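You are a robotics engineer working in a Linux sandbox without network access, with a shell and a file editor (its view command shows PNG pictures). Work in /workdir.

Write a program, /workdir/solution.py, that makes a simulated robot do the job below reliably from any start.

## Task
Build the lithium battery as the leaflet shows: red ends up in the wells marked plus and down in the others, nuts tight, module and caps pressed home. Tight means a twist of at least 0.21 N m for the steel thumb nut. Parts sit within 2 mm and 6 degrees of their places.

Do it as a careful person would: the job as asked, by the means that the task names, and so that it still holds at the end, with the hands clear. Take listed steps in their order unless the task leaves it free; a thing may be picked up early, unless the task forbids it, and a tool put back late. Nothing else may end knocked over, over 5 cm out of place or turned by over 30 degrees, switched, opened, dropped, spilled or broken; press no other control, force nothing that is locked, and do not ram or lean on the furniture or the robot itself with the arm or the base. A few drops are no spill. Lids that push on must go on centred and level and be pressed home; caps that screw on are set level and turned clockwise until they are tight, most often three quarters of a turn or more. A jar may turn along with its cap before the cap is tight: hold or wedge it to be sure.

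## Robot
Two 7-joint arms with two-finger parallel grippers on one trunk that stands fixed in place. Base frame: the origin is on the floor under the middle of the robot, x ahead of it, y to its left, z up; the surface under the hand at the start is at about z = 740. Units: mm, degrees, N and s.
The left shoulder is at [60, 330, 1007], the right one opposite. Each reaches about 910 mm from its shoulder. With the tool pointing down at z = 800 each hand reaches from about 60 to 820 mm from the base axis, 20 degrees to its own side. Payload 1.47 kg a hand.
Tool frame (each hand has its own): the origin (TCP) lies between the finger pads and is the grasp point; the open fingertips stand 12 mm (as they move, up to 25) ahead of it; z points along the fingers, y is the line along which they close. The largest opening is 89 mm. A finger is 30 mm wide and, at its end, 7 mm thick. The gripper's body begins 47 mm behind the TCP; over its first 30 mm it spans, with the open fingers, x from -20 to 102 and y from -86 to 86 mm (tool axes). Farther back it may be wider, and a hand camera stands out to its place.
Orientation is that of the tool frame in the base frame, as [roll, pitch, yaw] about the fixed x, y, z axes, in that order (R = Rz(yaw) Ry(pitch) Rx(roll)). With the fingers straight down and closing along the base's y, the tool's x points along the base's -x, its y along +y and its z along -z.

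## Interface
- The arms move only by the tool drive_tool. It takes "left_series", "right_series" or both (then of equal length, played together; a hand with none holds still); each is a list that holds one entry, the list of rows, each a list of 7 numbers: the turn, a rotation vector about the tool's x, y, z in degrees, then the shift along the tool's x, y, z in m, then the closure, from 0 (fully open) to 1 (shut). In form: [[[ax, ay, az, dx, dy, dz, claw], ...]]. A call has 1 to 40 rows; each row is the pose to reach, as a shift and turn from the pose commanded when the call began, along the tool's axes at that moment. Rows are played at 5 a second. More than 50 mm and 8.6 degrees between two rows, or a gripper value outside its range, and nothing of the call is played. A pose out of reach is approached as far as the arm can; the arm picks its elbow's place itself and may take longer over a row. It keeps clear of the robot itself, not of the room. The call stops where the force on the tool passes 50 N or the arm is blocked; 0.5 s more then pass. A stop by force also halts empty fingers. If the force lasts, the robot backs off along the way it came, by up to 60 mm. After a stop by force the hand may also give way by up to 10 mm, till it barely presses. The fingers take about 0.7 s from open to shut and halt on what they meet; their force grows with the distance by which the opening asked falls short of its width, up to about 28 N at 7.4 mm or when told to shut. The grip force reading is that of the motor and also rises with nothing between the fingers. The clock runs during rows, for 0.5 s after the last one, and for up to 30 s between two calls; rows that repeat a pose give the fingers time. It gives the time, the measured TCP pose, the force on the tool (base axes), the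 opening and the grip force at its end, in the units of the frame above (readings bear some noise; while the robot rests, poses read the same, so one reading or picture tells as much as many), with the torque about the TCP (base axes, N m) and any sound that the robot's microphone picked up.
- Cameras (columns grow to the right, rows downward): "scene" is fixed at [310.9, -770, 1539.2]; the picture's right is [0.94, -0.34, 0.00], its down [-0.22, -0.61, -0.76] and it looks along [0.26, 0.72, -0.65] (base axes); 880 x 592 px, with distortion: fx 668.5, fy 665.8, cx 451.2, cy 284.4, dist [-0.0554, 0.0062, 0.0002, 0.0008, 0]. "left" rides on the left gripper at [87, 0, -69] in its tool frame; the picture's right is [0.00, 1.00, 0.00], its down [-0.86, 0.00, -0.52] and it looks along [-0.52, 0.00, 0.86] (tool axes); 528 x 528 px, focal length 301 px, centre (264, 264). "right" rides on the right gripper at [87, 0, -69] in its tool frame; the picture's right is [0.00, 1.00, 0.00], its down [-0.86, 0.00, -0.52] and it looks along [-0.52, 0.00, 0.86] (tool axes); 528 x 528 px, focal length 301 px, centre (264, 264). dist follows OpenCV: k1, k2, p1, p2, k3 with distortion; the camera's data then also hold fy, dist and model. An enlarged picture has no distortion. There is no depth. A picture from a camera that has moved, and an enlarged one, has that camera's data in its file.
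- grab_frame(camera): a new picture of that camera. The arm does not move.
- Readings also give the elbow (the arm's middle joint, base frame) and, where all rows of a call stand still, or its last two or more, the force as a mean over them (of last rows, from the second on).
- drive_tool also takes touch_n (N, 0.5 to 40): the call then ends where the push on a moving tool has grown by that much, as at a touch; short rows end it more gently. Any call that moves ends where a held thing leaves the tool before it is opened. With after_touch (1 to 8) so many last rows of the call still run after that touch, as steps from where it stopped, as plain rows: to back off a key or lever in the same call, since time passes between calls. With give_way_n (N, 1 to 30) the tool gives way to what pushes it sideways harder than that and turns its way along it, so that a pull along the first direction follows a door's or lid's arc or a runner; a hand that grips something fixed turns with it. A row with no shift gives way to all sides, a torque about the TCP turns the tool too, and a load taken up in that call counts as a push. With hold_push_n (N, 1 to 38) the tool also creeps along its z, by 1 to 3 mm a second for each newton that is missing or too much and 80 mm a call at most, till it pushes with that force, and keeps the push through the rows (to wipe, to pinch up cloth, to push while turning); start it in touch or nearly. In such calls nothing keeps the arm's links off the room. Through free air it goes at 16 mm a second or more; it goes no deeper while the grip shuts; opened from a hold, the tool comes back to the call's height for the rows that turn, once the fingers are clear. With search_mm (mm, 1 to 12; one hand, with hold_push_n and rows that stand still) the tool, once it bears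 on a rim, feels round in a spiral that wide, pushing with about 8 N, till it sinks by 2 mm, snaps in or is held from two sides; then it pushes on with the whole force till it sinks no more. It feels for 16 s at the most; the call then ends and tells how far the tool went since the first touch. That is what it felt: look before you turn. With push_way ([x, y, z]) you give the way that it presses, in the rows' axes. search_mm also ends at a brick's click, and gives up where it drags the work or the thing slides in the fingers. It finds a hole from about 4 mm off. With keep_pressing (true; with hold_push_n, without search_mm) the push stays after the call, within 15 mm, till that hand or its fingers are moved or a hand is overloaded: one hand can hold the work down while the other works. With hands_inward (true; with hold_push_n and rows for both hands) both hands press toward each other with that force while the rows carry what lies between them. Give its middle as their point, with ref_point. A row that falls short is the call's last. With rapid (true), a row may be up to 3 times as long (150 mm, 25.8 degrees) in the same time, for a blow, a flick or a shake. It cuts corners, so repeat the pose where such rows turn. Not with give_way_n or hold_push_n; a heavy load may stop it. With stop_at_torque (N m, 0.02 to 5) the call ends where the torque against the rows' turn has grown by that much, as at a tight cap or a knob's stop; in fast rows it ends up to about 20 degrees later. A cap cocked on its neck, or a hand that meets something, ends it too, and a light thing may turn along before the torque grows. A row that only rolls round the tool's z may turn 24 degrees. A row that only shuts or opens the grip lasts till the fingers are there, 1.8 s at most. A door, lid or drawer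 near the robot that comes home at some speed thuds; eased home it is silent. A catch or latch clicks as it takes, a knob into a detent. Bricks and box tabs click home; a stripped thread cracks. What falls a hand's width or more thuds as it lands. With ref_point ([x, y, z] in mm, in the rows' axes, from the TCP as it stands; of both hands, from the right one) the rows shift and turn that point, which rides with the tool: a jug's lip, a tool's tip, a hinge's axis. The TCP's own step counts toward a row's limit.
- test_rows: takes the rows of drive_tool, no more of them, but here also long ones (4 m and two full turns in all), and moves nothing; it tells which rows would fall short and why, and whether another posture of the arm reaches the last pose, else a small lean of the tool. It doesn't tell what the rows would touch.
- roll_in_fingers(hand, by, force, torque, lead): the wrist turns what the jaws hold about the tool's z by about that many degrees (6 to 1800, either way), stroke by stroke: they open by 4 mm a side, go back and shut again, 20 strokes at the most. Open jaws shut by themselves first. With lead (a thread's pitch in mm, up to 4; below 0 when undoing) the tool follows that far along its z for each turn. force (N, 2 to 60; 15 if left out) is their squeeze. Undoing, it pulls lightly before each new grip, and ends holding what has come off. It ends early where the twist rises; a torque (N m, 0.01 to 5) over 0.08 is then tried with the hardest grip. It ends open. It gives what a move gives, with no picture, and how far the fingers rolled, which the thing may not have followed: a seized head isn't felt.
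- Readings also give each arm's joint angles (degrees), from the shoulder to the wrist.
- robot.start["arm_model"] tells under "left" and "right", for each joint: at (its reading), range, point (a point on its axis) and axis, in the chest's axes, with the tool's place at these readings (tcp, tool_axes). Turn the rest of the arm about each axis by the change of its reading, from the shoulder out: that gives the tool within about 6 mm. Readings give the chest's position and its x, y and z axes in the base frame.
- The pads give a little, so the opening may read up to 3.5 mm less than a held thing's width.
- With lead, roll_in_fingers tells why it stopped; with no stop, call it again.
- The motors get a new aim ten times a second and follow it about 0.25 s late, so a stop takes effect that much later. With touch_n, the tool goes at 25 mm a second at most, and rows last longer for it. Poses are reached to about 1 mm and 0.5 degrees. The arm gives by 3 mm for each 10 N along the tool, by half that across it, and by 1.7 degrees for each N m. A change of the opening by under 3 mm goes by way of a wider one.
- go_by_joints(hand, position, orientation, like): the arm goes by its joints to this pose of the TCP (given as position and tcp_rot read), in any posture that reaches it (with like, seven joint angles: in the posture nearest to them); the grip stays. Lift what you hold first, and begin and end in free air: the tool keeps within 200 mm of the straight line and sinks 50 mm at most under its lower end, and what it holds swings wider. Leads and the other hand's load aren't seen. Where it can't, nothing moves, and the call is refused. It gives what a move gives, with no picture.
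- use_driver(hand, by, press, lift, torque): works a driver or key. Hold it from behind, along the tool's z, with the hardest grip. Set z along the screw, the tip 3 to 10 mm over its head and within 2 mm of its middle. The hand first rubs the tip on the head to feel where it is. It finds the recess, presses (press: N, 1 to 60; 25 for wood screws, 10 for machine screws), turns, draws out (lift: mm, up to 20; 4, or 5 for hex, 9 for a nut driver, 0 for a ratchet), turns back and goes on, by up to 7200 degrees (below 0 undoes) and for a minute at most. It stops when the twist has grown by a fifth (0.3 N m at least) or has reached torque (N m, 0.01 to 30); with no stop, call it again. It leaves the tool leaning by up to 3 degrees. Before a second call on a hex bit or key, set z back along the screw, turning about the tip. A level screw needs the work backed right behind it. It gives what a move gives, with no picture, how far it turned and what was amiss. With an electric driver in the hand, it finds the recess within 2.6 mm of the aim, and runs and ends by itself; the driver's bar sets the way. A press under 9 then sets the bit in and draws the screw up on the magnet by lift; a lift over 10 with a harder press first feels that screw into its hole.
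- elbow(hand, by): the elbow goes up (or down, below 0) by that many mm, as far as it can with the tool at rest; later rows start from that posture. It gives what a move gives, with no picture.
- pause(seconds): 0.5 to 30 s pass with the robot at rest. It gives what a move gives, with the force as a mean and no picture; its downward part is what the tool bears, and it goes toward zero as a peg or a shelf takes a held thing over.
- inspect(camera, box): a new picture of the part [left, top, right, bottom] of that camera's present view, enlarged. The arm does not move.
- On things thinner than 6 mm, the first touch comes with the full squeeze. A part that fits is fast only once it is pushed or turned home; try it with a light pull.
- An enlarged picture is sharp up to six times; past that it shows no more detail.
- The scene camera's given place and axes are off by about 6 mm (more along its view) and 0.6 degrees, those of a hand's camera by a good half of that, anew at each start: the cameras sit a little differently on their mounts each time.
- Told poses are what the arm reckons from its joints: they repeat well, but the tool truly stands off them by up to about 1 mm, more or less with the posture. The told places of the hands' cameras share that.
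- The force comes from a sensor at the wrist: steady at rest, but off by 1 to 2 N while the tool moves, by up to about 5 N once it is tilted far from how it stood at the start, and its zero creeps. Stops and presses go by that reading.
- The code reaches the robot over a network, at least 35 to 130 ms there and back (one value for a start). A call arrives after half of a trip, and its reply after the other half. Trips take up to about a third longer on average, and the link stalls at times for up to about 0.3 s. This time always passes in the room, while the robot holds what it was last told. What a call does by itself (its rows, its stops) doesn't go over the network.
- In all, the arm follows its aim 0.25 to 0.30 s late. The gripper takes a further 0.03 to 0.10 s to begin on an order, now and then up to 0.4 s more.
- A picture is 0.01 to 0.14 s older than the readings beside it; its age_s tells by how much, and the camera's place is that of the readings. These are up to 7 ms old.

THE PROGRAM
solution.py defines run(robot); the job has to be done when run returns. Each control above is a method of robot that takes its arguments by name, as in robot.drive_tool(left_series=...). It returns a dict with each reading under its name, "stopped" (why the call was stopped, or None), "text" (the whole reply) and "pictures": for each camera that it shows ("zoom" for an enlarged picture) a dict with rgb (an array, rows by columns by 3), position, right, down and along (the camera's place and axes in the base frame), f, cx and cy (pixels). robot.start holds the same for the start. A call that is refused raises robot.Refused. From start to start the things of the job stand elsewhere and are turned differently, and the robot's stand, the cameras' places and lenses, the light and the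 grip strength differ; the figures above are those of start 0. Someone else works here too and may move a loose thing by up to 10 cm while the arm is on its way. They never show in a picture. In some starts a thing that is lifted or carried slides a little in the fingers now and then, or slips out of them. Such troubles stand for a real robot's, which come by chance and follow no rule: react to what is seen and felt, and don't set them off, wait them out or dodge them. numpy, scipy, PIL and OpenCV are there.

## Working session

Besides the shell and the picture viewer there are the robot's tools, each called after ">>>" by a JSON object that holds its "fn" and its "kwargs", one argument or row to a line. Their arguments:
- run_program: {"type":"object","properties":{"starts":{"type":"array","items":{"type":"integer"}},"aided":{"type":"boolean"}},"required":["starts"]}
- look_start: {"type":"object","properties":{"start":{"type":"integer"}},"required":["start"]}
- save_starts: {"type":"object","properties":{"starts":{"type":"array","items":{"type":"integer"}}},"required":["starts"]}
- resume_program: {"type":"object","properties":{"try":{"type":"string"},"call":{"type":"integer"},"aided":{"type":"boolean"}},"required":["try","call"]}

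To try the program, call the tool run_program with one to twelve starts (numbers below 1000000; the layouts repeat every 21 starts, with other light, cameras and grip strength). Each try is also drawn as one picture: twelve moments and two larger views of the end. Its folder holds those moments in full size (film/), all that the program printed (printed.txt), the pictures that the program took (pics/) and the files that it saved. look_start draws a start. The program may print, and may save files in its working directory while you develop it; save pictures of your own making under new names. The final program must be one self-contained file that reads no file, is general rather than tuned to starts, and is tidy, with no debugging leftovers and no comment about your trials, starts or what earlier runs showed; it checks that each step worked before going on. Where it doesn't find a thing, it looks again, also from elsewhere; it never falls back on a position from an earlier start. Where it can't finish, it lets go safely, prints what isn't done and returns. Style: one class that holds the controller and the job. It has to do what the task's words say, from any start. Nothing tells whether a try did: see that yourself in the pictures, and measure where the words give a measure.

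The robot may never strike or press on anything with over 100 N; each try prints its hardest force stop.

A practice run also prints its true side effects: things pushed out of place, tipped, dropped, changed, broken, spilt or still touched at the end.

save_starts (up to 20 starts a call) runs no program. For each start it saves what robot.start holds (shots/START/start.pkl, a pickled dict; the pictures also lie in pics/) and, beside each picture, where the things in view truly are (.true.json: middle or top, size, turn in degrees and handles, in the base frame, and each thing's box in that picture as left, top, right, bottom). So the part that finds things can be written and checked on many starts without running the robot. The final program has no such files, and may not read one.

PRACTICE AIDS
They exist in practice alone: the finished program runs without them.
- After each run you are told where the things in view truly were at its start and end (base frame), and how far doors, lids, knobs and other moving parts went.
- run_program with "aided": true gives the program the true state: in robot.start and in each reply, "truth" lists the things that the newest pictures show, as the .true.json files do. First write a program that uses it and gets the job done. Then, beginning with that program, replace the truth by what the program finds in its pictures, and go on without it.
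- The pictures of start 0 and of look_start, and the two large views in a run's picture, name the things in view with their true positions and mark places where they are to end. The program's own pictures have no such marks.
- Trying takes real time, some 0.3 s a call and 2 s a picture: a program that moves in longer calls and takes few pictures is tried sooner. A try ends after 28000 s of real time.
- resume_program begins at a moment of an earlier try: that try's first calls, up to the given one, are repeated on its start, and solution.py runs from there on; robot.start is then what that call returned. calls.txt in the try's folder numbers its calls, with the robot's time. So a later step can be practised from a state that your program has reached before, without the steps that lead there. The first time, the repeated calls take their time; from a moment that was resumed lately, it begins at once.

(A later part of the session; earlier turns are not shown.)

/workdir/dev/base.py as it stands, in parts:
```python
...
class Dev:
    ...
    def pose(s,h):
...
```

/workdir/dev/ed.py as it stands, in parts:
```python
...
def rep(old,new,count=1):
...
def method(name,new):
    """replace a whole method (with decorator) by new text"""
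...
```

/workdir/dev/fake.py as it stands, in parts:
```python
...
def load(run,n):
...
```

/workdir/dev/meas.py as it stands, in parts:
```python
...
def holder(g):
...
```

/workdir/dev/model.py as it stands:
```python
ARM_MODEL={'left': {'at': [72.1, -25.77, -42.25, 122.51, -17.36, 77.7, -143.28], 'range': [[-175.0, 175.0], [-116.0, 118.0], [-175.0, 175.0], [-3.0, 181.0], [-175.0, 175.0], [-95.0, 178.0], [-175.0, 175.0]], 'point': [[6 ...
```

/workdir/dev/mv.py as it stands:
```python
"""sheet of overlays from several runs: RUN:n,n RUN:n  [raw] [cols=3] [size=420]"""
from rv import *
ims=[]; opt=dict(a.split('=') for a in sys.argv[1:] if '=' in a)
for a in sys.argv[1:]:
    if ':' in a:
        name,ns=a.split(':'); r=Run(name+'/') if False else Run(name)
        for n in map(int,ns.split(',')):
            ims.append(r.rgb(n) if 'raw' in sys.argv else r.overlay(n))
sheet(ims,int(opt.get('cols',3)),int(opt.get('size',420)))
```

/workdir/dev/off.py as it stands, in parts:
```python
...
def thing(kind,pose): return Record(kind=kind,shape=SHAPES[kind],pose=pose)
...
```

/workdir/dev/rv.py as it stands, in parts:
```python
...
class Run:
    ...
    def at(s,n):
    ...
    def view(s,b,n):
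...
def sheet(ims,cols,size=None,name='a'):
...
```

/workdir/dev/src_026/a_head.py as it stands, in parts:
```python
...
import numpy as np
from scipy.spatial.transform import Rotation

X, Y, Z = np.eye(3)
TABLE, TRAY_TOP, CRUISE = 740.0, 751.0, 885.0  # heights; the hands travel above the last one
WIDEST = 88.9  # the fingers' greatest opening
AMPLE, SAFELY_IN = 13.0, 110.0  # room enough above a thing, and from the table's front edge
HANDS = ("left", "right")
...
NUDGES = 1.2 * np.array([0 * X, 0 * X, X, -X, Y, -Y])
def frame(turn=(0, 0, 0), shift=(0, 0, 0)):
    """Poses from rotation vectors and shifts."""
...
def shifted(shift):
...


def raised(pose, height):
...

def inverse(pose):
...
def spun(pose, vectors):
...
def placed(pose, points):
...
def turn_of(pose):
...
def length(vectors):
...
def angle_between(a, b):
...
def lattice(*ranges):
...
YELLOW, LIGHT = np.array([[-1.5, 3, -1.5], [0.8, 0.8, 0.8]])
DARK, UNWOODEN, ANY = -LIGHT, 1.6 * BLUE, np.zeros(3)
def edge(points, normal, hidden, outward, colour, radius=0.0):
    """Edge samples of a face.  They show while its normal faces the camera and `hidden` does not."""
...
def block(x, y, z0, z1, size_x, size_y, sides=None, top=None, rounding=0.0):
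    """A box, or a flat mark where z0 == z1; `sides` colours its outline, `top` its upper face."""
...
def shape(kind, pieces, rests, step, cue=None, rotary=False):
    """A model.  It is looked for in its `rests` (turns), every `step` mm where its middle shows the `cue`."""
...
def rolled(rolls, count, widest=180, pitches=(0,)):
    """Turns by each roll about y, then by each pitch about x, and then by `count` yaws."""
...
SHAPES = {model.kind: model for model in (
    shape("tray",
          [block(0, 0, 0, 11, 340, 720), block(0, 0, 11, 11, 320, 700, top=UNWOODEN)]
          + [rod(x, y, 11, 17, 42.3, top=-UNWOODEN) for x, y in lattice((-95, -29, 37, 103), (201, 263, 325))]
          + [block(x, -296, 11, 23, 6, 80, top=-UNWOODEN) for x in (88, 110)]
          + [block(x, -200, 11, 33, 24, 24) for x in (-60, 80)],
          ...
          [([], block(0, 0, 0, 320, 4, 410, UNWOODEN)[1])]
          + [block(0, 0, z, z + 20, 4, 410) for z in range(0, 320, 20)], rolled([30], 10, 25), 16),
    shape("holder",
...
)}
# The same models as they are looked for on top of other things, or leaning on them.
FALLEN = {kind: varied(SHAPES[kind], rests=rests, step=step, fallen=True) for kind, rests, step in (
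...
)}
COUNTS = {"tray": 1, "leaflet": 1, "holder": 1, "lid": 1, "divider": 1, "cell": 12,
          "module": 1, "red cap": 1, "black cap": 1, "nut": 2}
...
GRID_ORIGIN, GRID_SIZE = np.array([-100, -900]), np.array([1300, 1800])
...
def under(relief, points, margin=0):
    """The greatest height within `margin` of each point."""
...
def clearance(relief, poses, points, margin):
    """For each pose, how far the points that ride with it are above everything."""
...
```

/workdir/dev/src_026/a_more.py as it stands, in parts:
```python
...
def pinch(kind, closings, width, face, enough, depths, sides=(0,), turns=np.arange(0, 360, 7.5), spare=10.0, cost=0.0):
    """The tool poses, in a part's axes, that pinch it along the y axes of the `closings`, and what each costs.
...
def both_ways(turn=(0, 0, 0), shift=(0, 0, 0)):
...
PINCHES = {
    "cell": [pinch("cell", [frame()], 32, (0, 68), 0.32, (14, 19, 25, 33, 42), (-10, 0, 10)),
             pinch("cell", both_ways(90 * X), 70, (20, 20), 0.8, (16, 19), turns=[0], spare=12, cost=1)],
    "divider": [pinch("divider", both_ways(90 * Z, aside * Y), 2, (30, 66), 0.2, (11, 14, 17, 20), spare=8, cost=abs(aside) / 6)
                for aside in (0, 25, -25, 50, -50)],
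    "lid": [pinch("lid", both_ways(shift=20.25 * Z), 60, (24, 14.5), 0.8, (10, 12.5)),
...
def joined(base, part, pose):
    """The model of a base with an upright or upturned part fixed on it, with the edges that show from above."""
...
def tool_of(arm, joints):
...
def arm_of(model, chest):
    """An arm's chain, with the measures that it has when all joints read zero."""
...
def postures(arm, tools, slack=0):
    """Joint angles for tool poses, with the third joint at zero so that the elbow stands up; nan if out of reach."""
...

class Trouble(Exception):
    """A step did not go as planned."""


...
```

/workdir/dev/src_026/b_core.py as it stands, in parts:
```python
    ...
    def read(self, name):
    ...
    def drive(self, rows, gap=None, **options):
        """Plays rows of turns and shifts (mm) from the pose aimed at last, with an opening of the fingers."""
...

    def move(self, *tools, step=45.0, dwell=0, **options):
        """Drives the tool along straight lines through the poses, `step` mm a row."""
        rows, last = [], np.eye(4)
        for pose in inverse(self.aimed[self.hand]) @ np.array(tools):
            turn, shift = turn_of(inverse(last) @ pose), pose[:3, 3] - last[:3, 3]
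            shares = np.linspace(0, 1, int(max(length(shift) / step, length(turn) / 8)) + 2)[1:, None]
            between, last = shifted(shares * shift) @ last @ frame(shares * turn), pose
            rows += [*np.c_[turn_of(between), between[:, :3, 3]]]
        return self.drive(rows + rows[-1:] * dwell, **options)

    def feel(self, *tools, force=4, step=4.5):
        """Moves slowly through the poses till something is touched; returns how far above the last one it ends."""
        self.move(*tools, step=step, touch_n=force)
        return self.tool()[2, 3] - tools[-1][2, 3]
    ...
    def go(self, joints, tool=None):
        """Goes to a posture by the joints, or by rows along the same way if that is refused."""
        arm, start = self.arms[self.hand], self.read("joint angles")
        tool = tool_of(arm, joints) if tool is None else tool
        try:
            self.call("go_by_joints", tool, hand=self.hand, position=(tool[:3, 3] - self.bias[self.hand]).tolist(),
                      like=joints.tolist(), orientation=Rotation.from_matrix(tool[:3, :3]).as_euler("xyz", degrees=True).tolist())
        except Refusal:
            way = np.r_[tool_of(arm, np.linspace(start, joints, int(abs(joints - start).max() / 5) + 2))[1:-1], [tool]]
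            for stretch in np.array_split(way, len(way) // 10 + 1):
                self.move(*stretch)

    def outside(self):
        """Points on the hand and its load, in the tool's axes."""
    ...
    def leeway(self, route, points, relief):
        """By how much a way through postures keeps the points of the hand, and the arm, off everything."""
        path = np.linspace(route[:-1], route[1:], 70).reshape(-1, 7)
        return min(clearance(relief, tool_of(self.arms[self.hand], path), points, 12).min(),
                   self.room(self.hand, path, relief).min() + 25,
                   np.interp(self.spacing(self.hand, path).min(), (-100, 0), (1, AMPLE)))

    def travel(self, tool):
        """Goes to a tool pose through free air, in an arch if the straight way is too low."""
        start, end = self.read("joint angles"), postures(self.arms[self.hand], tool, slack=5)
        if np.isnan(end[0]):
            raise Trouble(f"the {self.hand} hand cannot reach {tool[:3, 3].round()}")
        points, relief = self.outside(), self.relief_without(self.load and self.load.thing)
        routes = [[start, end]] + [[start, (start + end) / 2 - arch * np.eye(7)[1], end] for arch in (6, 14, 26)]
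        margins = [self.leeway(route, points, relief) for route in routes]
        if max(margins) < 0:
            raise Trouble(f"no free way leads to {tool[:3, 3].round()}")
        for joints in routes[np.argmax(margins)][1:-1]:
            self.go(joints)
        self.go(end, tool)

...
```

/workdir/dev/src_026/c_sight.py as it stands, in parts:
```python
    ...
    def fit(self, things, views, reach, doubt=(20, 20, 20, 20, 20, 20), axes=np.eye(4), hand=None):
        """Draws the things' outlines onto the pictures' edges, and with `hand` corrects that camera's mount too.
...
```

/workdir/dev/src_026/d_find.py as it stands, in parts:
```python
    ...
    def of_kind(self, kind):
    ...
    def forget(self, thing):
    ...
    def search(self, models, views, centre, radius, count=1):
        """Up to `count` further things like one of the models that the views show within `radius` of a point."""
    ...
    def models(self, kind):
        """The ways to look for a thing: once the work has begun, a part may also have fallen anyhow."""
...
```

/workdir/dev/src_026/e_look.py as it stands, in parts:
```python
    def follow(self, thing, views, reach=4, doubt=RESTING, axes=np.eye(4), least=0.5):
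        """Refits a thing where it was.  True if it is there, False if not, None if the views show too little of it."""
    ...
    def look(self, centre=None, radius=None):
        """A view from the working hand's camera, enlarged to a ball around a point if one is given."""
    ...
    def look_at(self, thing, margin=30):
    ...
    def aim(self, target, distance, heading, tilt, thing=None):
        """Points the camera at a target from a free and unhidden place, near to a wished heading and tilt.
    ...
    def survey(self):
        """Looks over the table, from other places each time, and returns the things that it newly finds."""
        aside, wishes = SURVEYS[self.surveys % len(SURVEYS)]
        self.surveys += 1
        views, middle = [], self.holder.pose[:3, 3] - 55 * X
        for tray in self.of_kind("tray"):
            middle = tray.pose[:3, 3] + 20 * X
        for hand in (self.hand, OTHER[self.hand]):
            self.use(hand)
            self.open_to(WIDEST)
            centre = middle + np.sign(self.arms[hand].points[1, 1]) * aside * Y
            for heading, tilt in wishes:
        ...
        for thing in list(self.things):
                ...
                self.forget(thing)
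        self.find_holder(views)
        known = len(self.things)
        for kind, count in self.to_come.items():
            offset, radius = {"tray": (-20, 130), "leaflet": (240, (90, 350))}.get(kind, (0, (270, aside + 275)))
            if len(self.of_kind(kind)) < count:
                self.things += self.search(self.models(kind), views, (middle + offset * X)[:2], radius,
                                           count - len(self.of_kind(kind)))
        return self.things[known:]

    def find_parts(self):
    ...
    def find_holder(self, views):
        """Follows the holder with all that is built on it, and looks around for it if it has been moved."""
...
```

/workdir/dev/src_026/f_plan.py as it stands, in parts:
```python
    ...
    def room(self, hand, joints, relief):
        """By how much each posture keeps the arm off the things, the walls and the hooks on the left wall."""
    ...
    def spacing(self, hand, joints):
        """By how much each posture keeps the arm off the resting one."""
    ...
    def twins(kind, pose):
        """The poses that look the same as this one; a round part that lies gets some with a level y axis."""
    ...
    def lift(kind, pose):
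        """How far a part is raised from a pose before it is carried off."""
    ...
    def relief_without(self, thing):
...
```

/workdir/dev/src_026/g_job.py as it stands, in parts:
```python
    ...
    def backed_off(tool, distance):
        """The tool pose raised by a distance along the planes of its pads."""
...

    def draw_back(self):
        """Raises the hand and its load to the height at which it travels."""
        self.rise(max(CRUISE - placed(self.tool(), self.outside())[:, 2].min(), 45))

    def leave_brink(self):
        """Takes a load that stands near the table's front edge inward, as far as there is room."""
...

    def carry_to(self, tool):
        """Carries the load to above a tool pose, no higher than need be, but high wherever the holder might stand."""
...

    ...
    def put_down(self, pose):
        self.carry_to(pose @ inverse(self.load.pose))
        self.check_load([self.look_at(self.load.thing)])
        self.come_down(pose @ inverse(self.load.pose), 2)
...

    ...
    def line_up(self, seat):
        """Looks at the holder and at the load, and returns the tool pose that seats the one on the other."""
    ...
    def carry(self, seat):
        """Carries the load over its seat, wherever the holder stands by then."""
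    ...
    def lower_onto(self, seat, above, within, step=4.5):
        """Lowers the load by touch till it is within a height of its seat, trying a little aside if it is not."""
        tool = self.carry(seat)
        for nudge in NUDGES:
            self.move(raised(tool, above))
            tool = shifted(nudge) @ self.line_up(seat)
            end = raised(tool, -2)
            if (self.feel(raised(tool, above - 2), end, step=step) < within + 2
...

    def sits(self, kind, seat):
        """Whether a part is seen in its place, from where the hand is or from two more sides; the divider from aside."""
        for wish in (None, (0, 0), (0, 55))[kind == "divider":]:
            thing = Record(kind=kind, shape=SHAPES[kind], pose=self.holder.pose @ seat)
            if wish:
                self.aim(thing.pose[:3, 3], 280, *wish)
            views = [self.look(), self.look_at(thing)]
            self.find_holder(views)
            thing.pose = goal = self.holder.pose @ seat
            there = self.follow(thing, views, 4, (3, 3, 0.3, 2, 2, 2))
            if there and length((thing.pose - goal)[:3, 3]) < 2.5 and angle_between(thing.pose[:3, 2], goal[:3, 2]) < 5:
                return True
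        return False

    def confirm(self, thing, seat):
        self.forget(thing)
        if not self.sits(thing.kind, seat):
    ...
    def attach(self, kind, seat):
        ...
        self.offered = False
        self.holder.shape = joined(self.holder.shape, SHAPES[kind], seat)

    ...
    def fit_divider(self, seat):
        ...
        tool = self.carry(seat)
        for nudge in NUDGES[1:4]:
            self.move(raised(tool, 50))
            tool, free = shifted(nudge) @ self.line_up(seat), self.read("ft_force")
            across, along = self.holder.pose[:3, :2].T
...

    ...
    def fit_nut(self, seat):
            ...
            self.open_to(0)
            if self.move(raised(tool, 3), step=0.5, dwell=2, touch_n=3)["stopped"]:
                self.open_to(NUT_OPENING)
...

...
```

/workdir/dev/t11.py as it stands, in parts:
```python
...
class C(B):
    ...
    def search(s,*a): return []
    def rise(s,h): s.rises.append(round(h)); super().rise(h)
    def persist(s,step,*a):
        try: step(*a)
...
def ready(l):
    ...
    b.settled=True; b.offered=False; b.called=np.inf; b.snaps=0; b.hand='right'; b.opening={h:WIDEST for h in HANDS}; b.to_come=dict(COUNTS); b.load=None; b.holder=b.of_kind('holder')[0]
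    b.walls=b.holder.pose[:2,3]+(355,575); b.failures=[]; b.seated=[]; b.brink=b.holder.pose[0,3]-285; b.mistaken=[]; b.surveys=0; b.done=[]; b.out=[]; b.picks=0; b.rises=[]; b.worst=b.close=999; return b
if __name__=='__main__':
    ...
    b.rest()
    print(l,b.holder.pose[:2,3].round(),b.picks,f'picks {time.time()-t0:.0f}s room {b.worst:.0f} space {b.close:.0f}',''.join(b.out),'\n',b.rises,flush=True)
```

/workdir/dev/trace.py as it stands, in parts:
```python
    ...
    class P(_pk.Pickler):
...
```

```bash
cd /workdir
cat dev/ed.py; cat > dev/e32.py <<'E'
from ed import *
rep("from scipy.spatial.transform import Rotation\n", """from scipy.ndimage import maximum_filter1d
from scipy.sparse import csr_matrix
from scipy.sparse.csgraph import dijkstra
from scipy.spatial import KDTree
from scipy.spatial.transform import Rotation
""")
rep("AMPLE, SAFELY_IN = 13.0, 110.0  # room enough above a thing, and from the table's front edge",
    "SKIM, SAFELY_IN = 10.0, 150.0  # room enough above a thing, and from the table's front edge")
rep("(1, AMPLE)))", "(1, SKIM + 3)))")
method("move", '''    def move(self, *tools, step=45.0, dwell=0, **options):
        """Drives the tool along straight lines through the poses, `step` mm a row; returns whether it was stopped."""
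        poses = [self.aimed[self.hand]]
        for tool in tools:
            turn, shift = turn_of(inverse(poses[-1]) @ tool), (tool - poses[-1])[:3, 3]
            shares = np.linspace(0, 1, int(max(length(shift) / step, length(turn) / 8)) + 2)[1:, None]
            poses += [*shifted(shares * shift) @ poses[-1] @ frame(shares * turn)]
        for stretch in np.array_split(poses[1:] + poses[-1:] * dwell, (len(poses) + dwell) // 23 + 1):
            rows = inverse(self.aimed[self.hand]) @ stretch
            if self.drive(np.c_[turn_of(rows), rows[:, :3, 3]], **options)["stopped"]:
                return True
        return False
''')
rep('''            way = np.r_[tool_of(arm, np.linspace(start, joints, int(abs(joints - start).max() / 5) + 2))[1:-1], [tool]]
            for stretch in np.array_split(way, len(way) // 10 + 1):
                self.move(*stretch)
''','''            self.move(*tool_of(arm, np.linspace(start, joints, int(abs(joints - start).max() / 5) + 2))[1:-1], tool)
''')
rep('''if self.move(raised(tool, 3), step=0.5, dwell=2, touch_n=3)["stopped"]:''','''if self.move(raised(tool, 3), step=0.5, dwell=2, touch_n=3):''')
rep('''        start, end = self.read("joint angles"), postures(self.arms[self.hand], tool, slack=5)
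        if np.isnan(end[0]):
            raise Trouble(f"the {self.hand} hand cannot reach {tool[:3, 3].round()}")
''','''        start, end = self.read("joint angles"), self.posture(tool)
''')
rep('''    def travel(self, tool):''','''    def posture(self, tool):
        joints = postures(self.arms[self.hand], tool, slack=5)
        if np.isnan(joints[0]):
            raise Trouble(f"the {self.hand} hand cannot reach {tool[:3, 3].round()}")
        return joints

    def travel(self, tool):''')
rep('''class Trouble(Exception):''','''def cheapest_route(spots, heights, risks):
    """Which spots lead from the first to the second with the least sum of risk times distance."""
    a, b = KDTree(spots).query_pairs(27, output_type="ndarray").T
    costs = (length(spots[a] - spots[b]) + abs(heights[a] - heights[b]) + 0.01) * (risks[a] + risks[b])
    _, onward = dijkstra(csr_matrix((costs, (a, b)), (len(spots),) * 2), False, 1, True)
    route = [0]
    while route[-1] != 1:
        route.append(onward[route[-1]])
    return route


class Trouble(Exception):''')
method("rise", "")
method("leave_brink", "")
method("draw_back", '''    def draw_back(self):
        """Raises the hand and its load to the height at which it travels."""
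        start = self.backed_off(self.tool(), 30)
        self.move(start, raised(start, max(CRUISE - placed(start, self.outside())[:, 2].min(), 15)))
''')
method("carry_to", '''    def skimming(self, stations, end, relief, margin=6):
        """Tool poses that hold the load just clear of everything, for rows of x, y and progress toward a posture."""
        start = self.read("joint angles")
        tools = tool_of(self.arms[self.hand], start + stations[:, 2:] * (end - start))
        tools[:, :3, 3] = stations * (1, 1, 0) - spun(tools, self.load.pose[:3, 3])
        return raised(tools, SKIM - clearance(relief, tools, self.outside(), margin)[:, None])

    def fits_arm(self, tools, relief):
        """Which tool poses the arm can take without coming near anything."""
        joints = postures(self.arms[self.hand], tools, slack=3)
        fits = np.isfinite(joints[:, 0])
        fits[fits] = (self.room(self.hand, joints[fits], relief) > -10) & (self.spacing(self.hand, joints[fits]) > -20)
        return fits

    def low_way(self, tool, relief):
        """The way to a tool pose on which the load is least high, and least near to other things and the table's edge."""
        end, ends = self.posture(tool), (np.array([self.tool(), tool]) @ self.load.pose)[:, :2, 3]
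        spots = np.r_[ends, lattice(*map(np.arange, ends.min(0) - 130, ends.max(0) + 130, (12, 12)))]
        apart = length(spots[2:, None] - ends)
        stations = np.c_[spots, np.r_[0, 1, apart[:, 0] / apart.sum(1)]]
        tools, wider = (self.skimming(stations, end, relief, margin) for margin in (6, 16))
        heights = placed(tools @ self.load.pose, self.load.thing.shape.hull)[..., 2].min(1) - TABLE
        risks = (1 + (heights / 30) ** 2 + np.minimum(wider - tools, 30)[:, 2, 3] / 15 + 1e3 * ~self.fits_arm(tools, relief))
        stations = stations[cheapest_route(spots, heights, risks * np.interp(spots[:, 0] - self.brink, (0, SAFELY_IN), (6, 1)))]
        turn = abs(end - self.read("joint angles")).max()
        run = np.r_[0, np.cumsum(length(np.diff(stations, axis=0) * (1, 1, 1.6 * turn + 0.01)))]
        marks = np.linspace(0, run[-1], 2 * int(run[-1] / 13) + 3)
        tools = self.skimming(np.transpose([np.interp(marks, run, column) for column in stations.T]), end, relief)
        tools[:, 2, 3] = maximum_filter1d(tools[:, 2, 3], 5)
        return tools[::2]

    def carry_to(self, tool, above):
        """Carries the load to a height above a tool pose: low and slowly, so that it has not far to fall."""
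        relief = self.relief_without(self.load.thing)
        above = max(above, SKIM - clearance(relief, tool[None], self.outside(), 5)[0])
        way = self.low_way(raised(tool, above), relief)
        way[-1, 2, 3] = max(way[-1, 2, 3], tool[2, 3] + above)
        if not self.fits_arm(way, relief).all():
            self.draw_back()
            self.travel(raised(tool, self.lift(self.load.thing.kind, tool @ self.load.pose)))
            way = []
        self.move(*way, raised(tool, above), step=16)
''')
rep('''        self.carry_to(pose @ inverse(self.load.pose))
''','''        self.carry_to(pose @ inverse(self.load.pose), 15)
''')
method("carry", '''    def carry(self, seat, above):
        """Carries the load to a height above its seat, wherever the holder stands by then."""
        tool, self.offered = self.holder.pose @ seat @ inverse(self.load.pose), True
        for _ in range(3):
            self.carry_to(tool, above)
            expected, tool = tool, self.line_up(seat)
            if length((tool - expected)[:3, 3]) < 3.5:
                return tool
        raise Trouble("the holder does not stay in its place")
''')
rep('''        tool = self.carry(seat)
        for nudge in NUDGES:
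            self.move(raised(tool, above))
            tool = shifted(nudge) @ self.line_up(seat)
''','''        for nudge in NUDGES:
            tool = shifted(nudge) @ self.carry(seat, above)
''')
rep('''        tool = self.carry(seat)
        for nudge in NUDGES[1:4]:
            self.move(raised(tool, 50))
            tool, free = shifted(nudge) @ self.line_up(seat), self.read("ft_force")
''','''        for nudge in NUDGES[1:4]:
            tool, free = shifted(nudge) @ self.carry(seat, 50), self.read("ft_force")
''')
E
cd dev; python3 e32.py; grep -n "AMPLE\|rise(" ../src/*.py
```

```text
import glob
def rep(old,new,count=1):
    hits=[f for f in sorted(glob.glob('/workdir/src/*.py')) if old in open(f).read()]
    assert len(hits)==1 and (open(hits[0]).read().count(old)==count),(hits,old[:80])
    s=open(hits[0]).read(); open(hits[0],'w').write(s.replace(old,new))
def method(name,new):
    """replace a whole method (with decorator) by new text"""
    import re
    for f in sorted(glob.glob('/workdir/src/*.py')):
        s=open(f).read()
        m=re.search(r'(    @staticmethod\n)?    def %s\(.*?(?=\n\n    def |\n\n    @|\n\n    # ---|\n\n\ndef |\n*\Z)'%name,s,re.S)
        if m: open(f,'w').write(s[:m.start()]+new.strip('\n')+s[m.end():] if new else s[:m.start()]+s[m.end():].lstrip('\n')); return
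    raise KeyError(name)
```

```bash
cd /workdir/dev; cat > e33.py <<'E'
from ed import *
method("sits", '''    def sits(self, kind, seat):
        """Whether a part is seen in its place, from where the hand is or from two more sides; the divider from aside."""
        thing = Record(kind=kind, shape=SHAPES[kind], pose=self.holder.pose @ seat)
        for wish in (None, (0, 0), (0, 55))[kind == "divider":]:
            if wish:
                self.aim(thing.pose[:3, 3], 280, *wish)
            views = [self.look(), self.look_at(thing)]
            self.things.append(thing)
            self.follow(self.holder, views)
            self.forget(thing)
            thing.pose = goal = self.holder.pose @ seat
            there = self.follow(thing, views, 4, (3, 3, 0.3, 2, 2, 2))
            if there and length((thing.pose - goal)[:3, 3]) < 2.5 and angle_between(thing.pose[:3, 2], goal[:3, 2]) < 5:
                return True
        return False
''')
rep('''COUNTS = {"tray": 1, "leaflet": 1, "holder": 1, "lid": 1,''','''COUNTS = {"tray": 1, "leaflet": 1, "lid": 1, "holder": 1,''')
rep('''        self.find_holder(views)
        known = len(self.things)
        for kind, count in self.to_come.items():
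            offset, radius = {"tray": (-20, 130), "leaflet": (240, (90, 350))}.get(kind, (0, (270, aside + 275)))
            if len(self.of_kind(kind)) < count:
                self.things += self.search(self.models(kind), views, (middle + offset * X)[:2], radius,
                                           count - len(self.of_kind(kind)))
        return self.things[known:]
''','''        known = list(self.things)
        for kind, count in self.to_come.items():
            offset, radius = {"tray": (-20, 130), "leaflet": (240, (90, 350))}.get(kind, (0, (270, aside + 275)))
            if kind == "holder":
                self.find_holder(views)
            elif len(self.of_kind(kind)) < count:
                self.things += self.search(self.models(kind), views, (middle + offset * X)[:2], radius,
                                           count - len(self.of_kind(kind)))
        return [thing for thing in self.things if all(thing is not other for other in known)]
''')
E
python3 e33.py; grep -h -B3 "follow divider.*793\|follow divider.*792" ../runs/026*/trace.txt | grep -c . ; python3 mv.py 026_151:465 026_160:402 026_148:550 026_152:459 cols=2 size=528
```

```text
44
```

View /workdir/view/a.png

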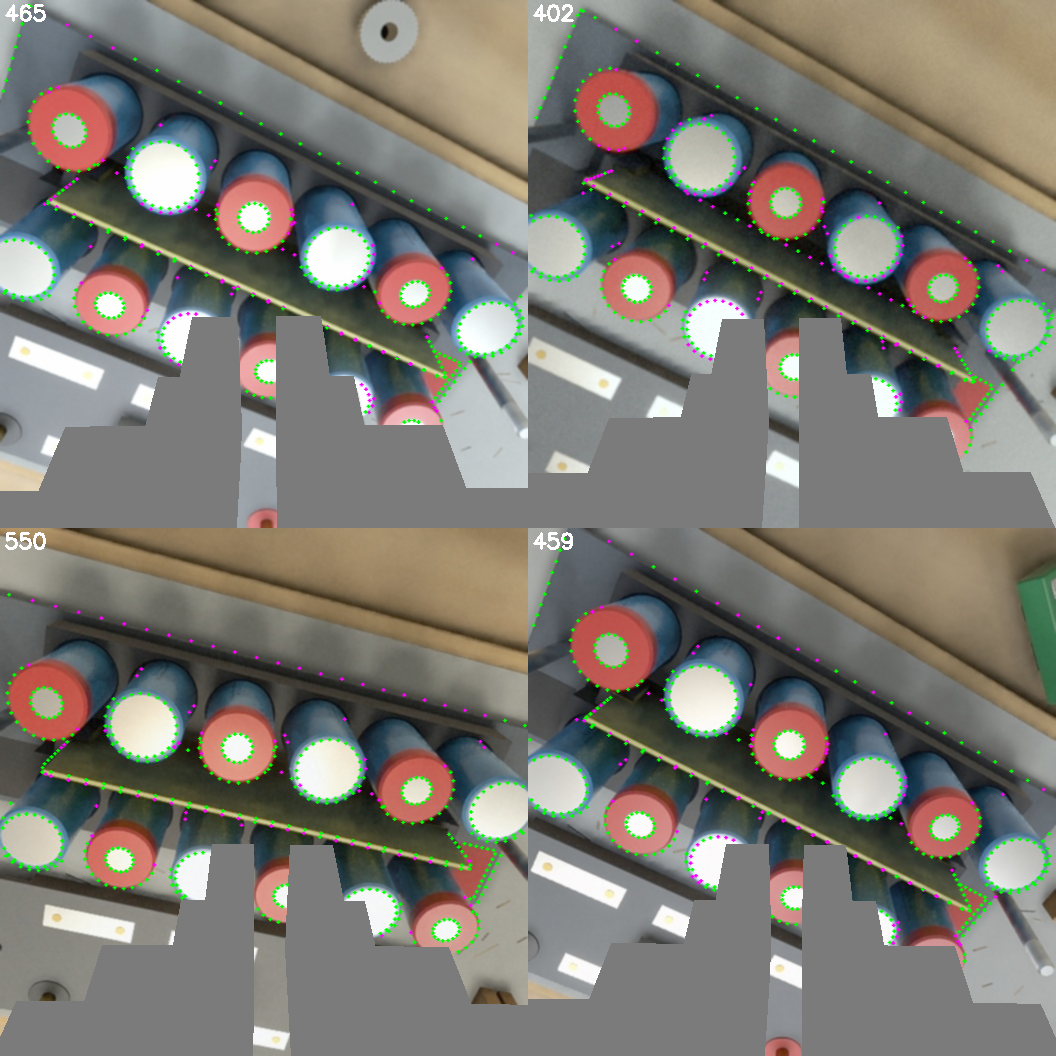

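```bash
cd /workdir/dev; cat > y5.py <<'E'
from rv import *
A=shape("divider",[block(0,0,-33,33,2,200,YELLOW,top=ANY)],None,5)
S=shape("divider",[block(0,0,-33,33,2,200,top=LIGHT)],None,5)
for s in (148,149,151,152,153,157,159,160,166):
    r=Run(f'026_{s}'); f=[f for f in r.follows if f[1]=='divider' and f[2][2,3]>790 and f[2][2,3]<800][0]
    b=r.at(f[0][0]); b.mount=f[4]; views=[r.view(b,n) for n in f[0]]; b.things=[b.holder]; b.follow(b.holder,views); out=[]
    for m in (SHAPES['divider'],A,S):
        o=[]
        for dz in (0,-6,-12,-25):
            goal=raised(b.holder.pose@shifted(42*Z),dz); t=Record(kind='divider',shape=m,pose=goal); b.fit([t],views,4,(3,3,.3,2,2,2))
            o.append(f"{t.quality:.2f}/{length((t.pose-goal)[:3,3]):.1f}/{angle_between(t.pose[:3,2],goal[:3,2]):.0f}")
        out.append(' '.join(o))
    print(s,' | '.join(out))
E
python3 y5.py
```

```text
148 0.76/2.1/1 0.91/1.0/1 0.79/3.3/1 0.18/0.4/0 | 0.86/0.3/0 0.58/0.9/1 0.73/4.4/1 0.45/1.1/0 | 1.00/0.1/0 0.98/2.9/0 0.33/0.5/0 0.17/1.7/0
149 0.68/2.0/1 0.89/1.2/0 0.78/3.0/1 0.14/0.7/0 | 0.89/0.9/1 0.62/1.2/0 0.53/2.9/1 0.59/1.7/1 | 1.00/0.2/0 0.98/2.7/1 0.34/0.6/0 0.27/2.0/0
151 0.50/1.0/1 0.75/0.3/1 0.74/4.0/1 0.14/0.8/0 | 0.86/0.3/0 0.54/0.1/1 0.50/2.6/1 0.45/1.8/1 | 1.00/0.2/0 0.98/2.7/0 0.27/0.8/0 0.25/1.0/0
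152 0.81/1.1/2 0.82/0.4/1 0.71/3.2/1 0.14/0.1/0 | 0.88/0.5/1 0.58/1.0/2 0.46/2.2/1 0.56/1.3/0 | 1.00/0.3/0 0.98/2.7/0 0.31/0.9/0 0.26/2.1/0
153 0.66/1.8/0 0.74/1.2/0 0.70/3.5/1 0.15/0.3/0 | 0.87/0.2/0 0.64/1.2/0 0.64/3.4/1 0.48/1.6/0 | 1.00/0.1/0 0.96/2.9/0 0.28/1.2/0 0.22/1.7/0
157 0.75/1.3/2 0.85/0.6/0 0.77/3.8/1 0.19/0.7/0 | 0.88/0.3/0 0.54/0.4/1 0.53/2.3/1 0.46/1.3/0 | 1.00/0.4/0 0.96/2.4/0 0.33/1.2/0 0.19/1.4/0
159 0.76/1.5/1 0.83/0.7/1 0.78/4.7/1 0.14/0.4/0 | 0.88/0.1/1 0.60/0.7/1 0.61/4.6/1 0.50/1.7/0 | 1.00/0.1/0 0.98/3.2/0 0.30/0.8/0 0.27/2.2/0
160 0.54/1.5/1 0.55/0.4/0 0.52/1.4/1 0.13/0.4/0 | 0.78/0.6/1 0.65/0.4/0 0.64/1.3/1 0.61/0.3/0 | 1.00/0.6/0 0.97/2.1/0 0.96/3.4/1 0.40/1.0/0
166 0.77/1.7/1 0.85/0.6/0 0.81/3.8/1 0.13/0.1/0 | 0.89/0.0/1 0.58/0.6/0 0.59/3.7/1 0.59/1.4/0 | 1.00/0.5/0 0.96/2.5/1 0.42/1.3/0 0.29/2.2/0
```

```bash
cd /workdir/dev; cat > e34.py <<'E'
from ed import *
rep('''# The same models as they are looked for on top''','''# In its place between the cells, only the divider's bright upper edge shows well.
SEATED = {**SHAPES, "divider": shape("divider", [block(0, 0, -33, 33, 2, 200, top=LIGHT)], None, None)}
# The same models as they are looked for on top''')
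rep("thing = Record(kind=kind, shape=SHAPES[kind], pose=self.holder.pose @ seat)","thing = Record(kind=kind, shape=SEATED[kind], pose=self.holder.pose @ seat)")
rep("joined(self.holder.shape, SHAPES[kind], seat)","joined(self.holder.shape, SEATED[kind], seat)")
E
python3 e34.py; cat t12.py; grep -n "EXAM\|RECOVER" ../runs/026_start163/trace.txt | head -5; grep -n "follow leaflet\|search leaflet\|search tray" ../runs/026_start163/trace.txt | head -3;  grep -n -B3 "EXAMINED" ../runs/026_start163/trace.txt | head -8 | cut -c1-200
```

```text
from t10 import *
def why(l,kind,i=0,full=True,goal=None):
    b=ready(l); H=b.of_kind('holder')[0]; t=b.of_kind(kind)[i]
    if full:
        for x,y,up in WELLS: H.shape=joined(H.shape,SHAPES['cell'],shifted([x,y,44.]))
        b.things=[u for u in b.things if u.kind!='cell']
        if kind!='divider': H.shape=joined(H.shape,SHAPES['lid'],shifted(71*Z)); b.things=[u for u in b.things if u.kind not in('lid','divider')]
    rel=b.relief_without(t); pose=t.pose if goal is None else H.pose@goal
    print(l,kind,pose[:3,3],'z',pose[:3,2],'y',pose[:3,1],'holder',H.pose[:2,3],'leaflet',b.of_kind('leaflet')[0].pose[:2,3])
    for hand in HANDS:
        arm=b.arms[hand]; T=np.concatenate([(b.twins(kind,pose)[:,None]@w.grips).reshape(-1,4,4) for w in PINCHES[kind][:1]]); P=PINCHES[kind][0].points
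        T=T[(T[:,2,2]<-.35)&(abs(T[:,2,1])<.55)]; s=f'  {hand} {len(T)}'
        for n,f in (('ik',lambda T:np.isfinite(postures(arm,T))[:,0]),('ikup',lambda T:np.isfinite(postures(arm,raised(T,b.lift(kind,pose))))[:,0]),('tips',lambda T:clearance(rel,T,P.tips,2)>1.5),('fing',lambda T:clearance(rel,T,P.fingers,2)>1.5),('links',lambda T:clearance(rel,T,P.front,5)>3),('body',lambda T:clearance(rel,T,P.back,10)>5),('room',lambda T:b.room(hand,postures(arm,T),rel)>0)):
            if len(T): T=T[f(T)]; s+=f' {n} {len(T)}'+(f'({angle_between(T[:,:3,2],-Z).min():.0f})' if len(T) else '')
        print(s)
43:!! RECOVER the cell slipped out of the fingers
66:EXAMINED cell [639.6  39.2 756.1] t90 q0.73
303:!! RECOVER no way was found to bring the cell to its place
313:!! RECOVER no way was found to bring the cell to its place
322:!! RECOVER no way was found to bring the cell to its place
23:    search tray v[34, 35, 36] 4.1s: [409.9 -37.9 740. ] t0 q0.80 n2376
24:    search leaflet v[34, 35, 36] 1.8s: [655.4 -12.1 741. ] t30 q0.76 n227
63-    search cell v[125, 128, 131] 0.2s: [639.6  39.2 756.1] t90 q0.72 n419
64-    search cell* v[125, 128, 131] 0.0s: 
65-    search cell+ v[125, 128, 131] 0.7s: [639.6  39.2 756.1] t90 q0.73 n419
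66:EXAMINED cell [639.6  39.2 756.1] t90 q0.73
```

```bash
cd /workdir/dev; python3 mv.py 026_163:125,128,131 raw cols=3 size=420; cat > y6.py <<'E'
from fake import *
from model import ARM_MODEL
r=Run('026_163'); b=r.at(r.states[-1]); b.arms={h:arm_of(ARM_MODEL[h],shifted(1007.1*Z)) for h in HANDS}
t=b.of_kind('cell')[0]; print(t.pose, b.of_kind('leaflet')[0].pose); rel=b.relief_without(t); kind='cell'; pose=t.pose
for w in PINCHES[kind]:
  for hand in HANDS:
    arm=b.arms[hand]; T=(b.twins(kind,pose)[:,None]@w.grips).reshape(-1,4,4); P=w.points
    T=T[(T[:,2,2]<-.35)&(abs(T[:,2,1])<.62)]; s=f'  {w.width} {hand} {len(T)}'
    for n,f in (('ik',lambda T:np.isfinite(postures(arm,T))[:,0]),('ikup',lambda T:np.isfinite(postures(arm,raised(T,b.lift(kind,pose))))[:,0]),('tips',lambda T:clearance(rel,T,P.tips,2)>1.5),('fing',lambda T:clearance(rel,T,P.fingers,2)>1.5),('links',lambda T:clearance(rel,T,P.front,5)>3),('body',lambda T:clearance(rel,T,P.back,10)>5),('room',lambda T:b.room(hand,postures(arm,T),rel)>0)):
        if len(T): T=T[f(T)]; s+=f' {n} {len(T)}'+(f'({angle_between(T[:,:3,2],-Z).min():.0f})' if len(T) else '')
    print(s)
print([(int(x),float(under(rel,np.array([x,39.])))) for x in range(570,720,6)])
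E
python3 y6.py
```

```text
[[ -0.     1.     0.02 640.3 ]
 [  0.     0.02  -1.    38.6 ]
 [ -1.    -0.    -0.   756.05]
 [  0.     0.     0.     1.  ]] [[  0.87  -0.     0.5  656.14]
 [  0.     1.     0.   -13.58]
 [ -0.5    0.     0.87 741.02]
 [  0.     0.     0.     1.  ]]
  32 left 2220 ik 1014(0) ikup 956(0) tips 0
  32 right 2220 ik 877(0) ikup 820(0) tips 0
  70 left 36 ik 6(0) ikup 4(0) tips 0
  70 right 36 ik 8(0) ikup 8(0) tips 0
[(570, 751.834228515625), (576, 751.834228515625), (582, 740.0), (588, 740.0), (594, 740.0), (600, 740.0), (606, 740.0), (612, 740.0), (618, 740.0), (624, 740.0), (630, 740.0), (636, 740.0), (642, 740.0), (648, 740.0), (654, 759.6702270507812), (660, 759.6702270507812), (666, 776.9929809570312), (672, 776.9929809570312), (678, 794.3157958984375), (684, 811.6386108398438), (690, 811.6386108398438), (696, 828.9613647460938), (702, 828.9613647460938), (708, 846.2841796875), (714, 863.6069946289062)]
```

View /workdir/view/a.png

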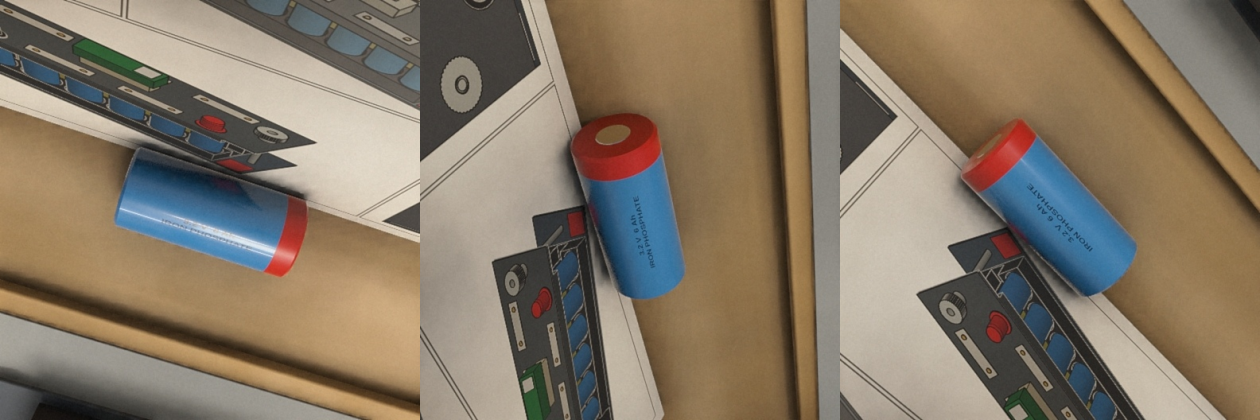

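```bash
cd /workdir/dev; cat > e35.py <<'E'
from ed import *
rep('''pinch("cell", both_ways(90 * X), 70, (20, 20), 0.8, (16, 19), turns=[0], spare=12, cost=1)]''',
    '''pinch("cell", both_ways(90 * X), 70, (20, 20), 0.8, (13, 16, 19), (-12, -6, 0, 6, 12), [0], spare=12, cost=1)]''')
rep('''          + [block(0, 0, z, z + 20, 4, 410) for z in range(0, 320, 20)], rolled([30], 10, 25), 16),''',
    '''          + [block(0, 0, 0.8 * i ** 2, 0.8 * (i + 1) ** 2, 4, 410) for i in range(20)], rolled([30], 10, 25), 16),''')
E
python3 e35.py; python3 - <<'E'
p='t11.py'; s=open(p).read()
s=s.replace("    def rise(s,h): s.rises.append(round(h)); super().rise(h)\n","""    def low_way(s,tool,relief):
        t0=time.time(); w=super().low_way(tool,relief); P=w@s.load.pose; h=placed(P,s.load.thing.shape.hull)[...,2].min(1)-751
        ok=s.fits_arm(w,relief).all(); J=postures(s.arms[s.hand],w,slack=3)
        s.rises.append(f"{s.load.thing.kind[:3]}{h.max():.0f}/{h.mean():.0f}n{len(w)}"+'HIGH'*(not ok)+(f"J{abs(np.diff(J,axis=0)).max():.0f}" if ok and abs(np.diff(J,axis=0)).max()>12 else '')); s.tt=max(getattr(s,'tt',0),time.time()-t0)
        im=cv2.cvtColor(np.clip((relief[0]-735)*2.2,0,255).astype('B'),cv2.COLOR_GRAY2BGR)
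        for p,z in zip(P[:,:2,3]-GRID_ORIGIN,h): cv2.circle(im,(int(p[1]),int(p[0])),4,(0,255,0) if z<20 else (0,255,255) if z<50 else (0,0,255),-1)
        c=(s.holder.pose[:2,3]-GRID_ORIGIN).astype(int); s.ims.append(cv2.resize(im[c[0]-300:c[0]+240,c[1]-450:c[1]+480][::-1,::-1],None,fx=.34,fy=.34,interpolation=cv2.INTER_AREA)); return w
""").replace("b.rises=[];","b.rises=[]; b.ims=[];").replace("b.rises,flush=True)","' '.join(b.rises),f'{b.tt:.1f}s',flush=True); sheet(b.ims,4,name=f'w{l}')")
open(p,'w').write(s)
E
(timeout 550 python3 t11.py 0 7 > /tmp/a.txt 2>&1 &) ; timeout 550 python3 t11.py 11 16 5 > /tmp/b.txt 2>&1; sleep 5; cat /tmp/a.txt /tmp/b.txt
```

```text
0 [584. -39.] 27 picks 210s room -8 space 4  l8/8 l30/60>l0/0 l0/30w70h1.0>l60/30 l5/8>l38/52>l8/8 nut:r60/30h2.1>r30/60>r0/0 mod:l29/8w68 red:r60/30>r60/30h1.1>r0/0 
 cel38/17n26 cel38/18n26 cel38/16n37 cel38/19n34 cel41/14n59 cel50/37n32 cel38/28n11 cel3/2n16 cel38/17n41 cel38/23n31 cel76/26n66 cel78/41n34 cel38/25n31 cel-1/-1n28 cel1/0n21 cel38/19n52 div89/52n29 lid105/93n25 nut105/34n38HIGH nut1/-0n28 nut1/-0n23 nut105/26n33 mod109/34n31 bla111/28n40 red10/3n33 red14/11n19 red111/32n28 0.7s
7 [687. -89.] 23 picks 88s room 40 space 11  r15/15 r7/8 r15/15 l0/0>r0/0 r15/15 l7/8 l8/8h0.8 l23/22 l22/23 l30/30 nut:r0/0>l0/0 nut:r8/8>r0/0 mod:r44/14w68h2.7>r36/0w68 
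 cel50/25n39 cel38/30n22 cel38/24n40 cel38/28n30 cel18/13n27 cel53/27n36 cel50/30n34 cel38/24n15 cel38/19n37 cel38/22n29 cel38/21n40 cel38/23n37 cel38/21n44 div105/78n21 lid105/75n16 nut25/13n39 nut105/31n34 nut23/16n19 nut105/75n25 mod12/7n26 mod109/27n52 bla111/32n39 red111/31n28 0.5s
11 [585. -40.] 18 picks 467s room -6 space 37  l7/8 r8/8 l7/8h0.8 mod:r14/23w68 !!no way was found to bring the red cap to its place!! 
 cel38/17n14 cel38/18n26 cel38/5n47 cel38/19n32 cel38/17n49HIGH cel50/31n32 cel38/25n16 cel38/23n28 cel38/24n27 cel38/15n56 cel38/23n37 cel38/22n45 div89/53n28 lid105/75n15 nut105/21n66 nut105/33n29 mod109/49n31HIGH bla111/28n39 0.5s
16 [485. -38.] 19 picks 76s room 16 space 13  r7/8 l8/8h0.8 nut:r0/0h2.3 nut:r0/0h2.3 mod:r7/0w68 red:r8/8 
 cel38/23n13 cel38/18n27 cel38/12n31 cel38/16n32 cel38/10n48 cel38/14n43 cel38/22n21 cel38/19n37 cel38/26n24 cel38/21n41 cel38/25n31 cel38/19n53 div89/63n25 lid105/74n15 nut105/21n64 nut105/33n31 mod109/37n33 bla111/25n51 red111/86n13 0.5s
```

View /workdir/view/w11.png

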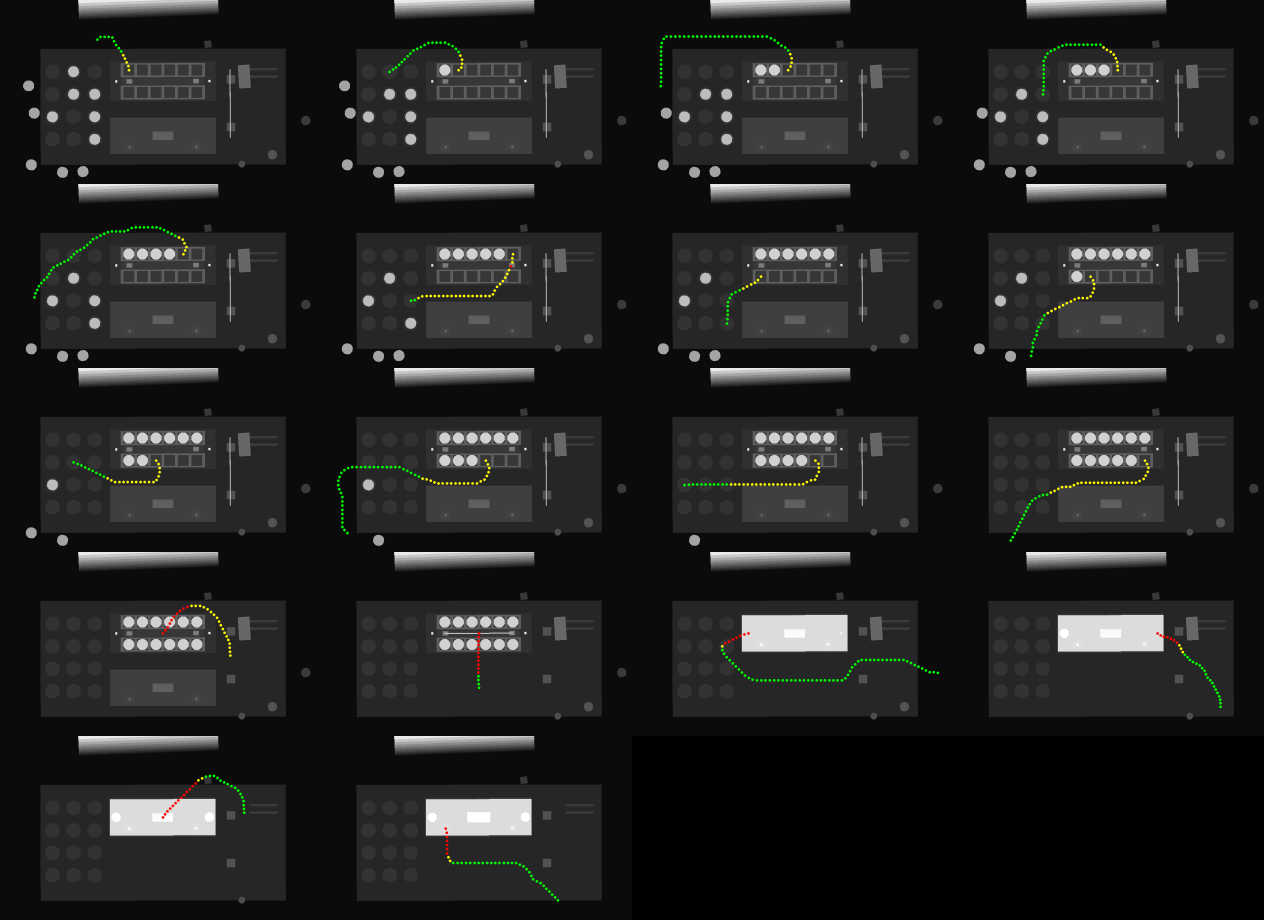

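```bash
cd /workdir/dev; cat /tmp/b.txt | tail -3 | cut -c1-300; ps aux | grep t11 | head -3; cat t10.py | head -30; python3 - <<'E'
import pickle,numpy as np
np.set_printoptions(suppress=True,precision=2)
for k,p in pickle.load(open('/workdir/dev/sv11.pkl','rb')):
    if k in('red cap','leaflet','holder'): print(k,p[:3,3],p[:3,2])
E
```

```text
 cel38/17n14 cel38/18n26 cel38/5n47 cel38/19n32 cel38/17n49HIGH cel50/31n32 cel38/25n16 cel38/23n28 cel38/24n27 cel38/15n56 cel38/23n37 cel38/22n45 div89/53n28 lid105/75n15 nut105/21n66 nut105/33n29 mod109/49n31HIGH bla111/28n39 0.5s
16 [485. -38.] 19 picks 76s room 16 space 13  r7/8 l8/8h0.8 nut:r0/0h2.3 nut:r0/0h2.3 mod:r7/0w68 red:r8/8 
 cel38/23n13 cel38/18n27 cel38/12n31 cel38/16n32 cel38/10n48 cel38/14n43 cel38/22n21 cel38/19n37 cel38/26n24 cel38/21n41 cel38/25n31 cel38/19n53 div89/63n25 lid105/74n15 nut105/21n64 nut105/33n31 mod109/37n33 bla111/25n51 red111/86n13 0.5s
agent    21049  0.0  0.0   4320  2612 ?        S    23:33   0:00 grep t11
from t8 import *
from model import ARM_MODEL
import os
FAST=os.environ.get('FAST')
def ready(l):
    b=surveyed(l); b.arms={h:arm_of(ARM_MODEL[h],shifted(1007.1*Z)) for h in HANDS}; b.failures=[]; b.working='left'
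    b.walls=b.of_kind('tray')[0].pose[:2,3]+(430,575); return b
def sim(l,verbose=False):
    b=ready(l); H=b.of_kind('holder')[0]; out=[]; T0=time.time(); n=0
    seats=SEATS; pend=True
    for kind,seat in seats:
        goal=raised(H.pose@seat,6*(kind=='divider')); s=[]
        if kind=='cell':
            F=Record(kind='holder',pose=H.pose,shape=joined(SHAPES['holder'],SHAPES['lid'],shifted(71*Z)))
            for t in [t for t in b.things if t.kind in ('nut','module','red cap','black cap') and not hasattr(t,'ok')]:
                fut=b.efforts(t.kind,t.pose,relief_of([F]+[u for u in b.things if u is not t and u.kind not in ('cell','lid','divider')]))[0].min()
                if fut<4: t.ok=1; continue
                try: m=b.plan([t],H.pose@dict(SEATS)[t.kind],ahead=[F]); t.pose=m.end; out.append(f'EARLY {t.kind} {fut:.1f} {m.cost:.1f}')
                except Trouble: out.append('later')
        for k in range(6):
            C=b.of_kind(kind); t0=time.time()
            if not C: m=Record(thing=None); break
            if kind=='cell' and FAST: m=Record(thing=C[0]); break
            try: m=b.plan(C,goal,[(20*((t.pose[2,2]*goal[2,2]<.9) if goal[2,2]<0 else t.pose[2,2]<-.9)+3*(abs(placed(inverse(H.pose),t.pose[:3,3])[:2])>(170,200)).any())*(kind=='cell') for t in C])
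            except Trouble as e: s.append('NOWAY'); m=Record(thing=C[0]); break
            b.working=m.hand; n+=1; A,B=m.start@m.grip,m.end@m.grip
            hold=[c for w in PINCHES[kind] for g,c in zip(w.grips,w.costs) if g is m.grip or np.array_equal(g,m.grip)][0]
            s.append(f"{m.hand[0]}{angle_between(A[:3,2],-Z):.0f}/{angle_between(B[:3,2],-Z):.0f}"+(f"w{m.way.width:.0f}" if len(PINCHES[kind])>1 and m.way is not PINCHES[kind][0] else '')+(f"h{hold:.1f}" if hold>.7 else '')+(f"[{time.time()-t0:.0f}s]" if time.time()-t0>3 else ''))
            if verbose: print(kind,s[-1],m.start[:3,3],m.end[:3,3],m.cost,postures(b.arms[m.hand],A),postures(b.arms[m.hand],B))
            if m.final: break
holder [584.51 -40.38 750.99] [-0.  0.  1.]
leaflet [775.32   0.91 741.  ] [0.5  0.02 0.87]
red cap [ 693.29 -172.89  750.14] [-0.99 -0.14 -0.02]
```

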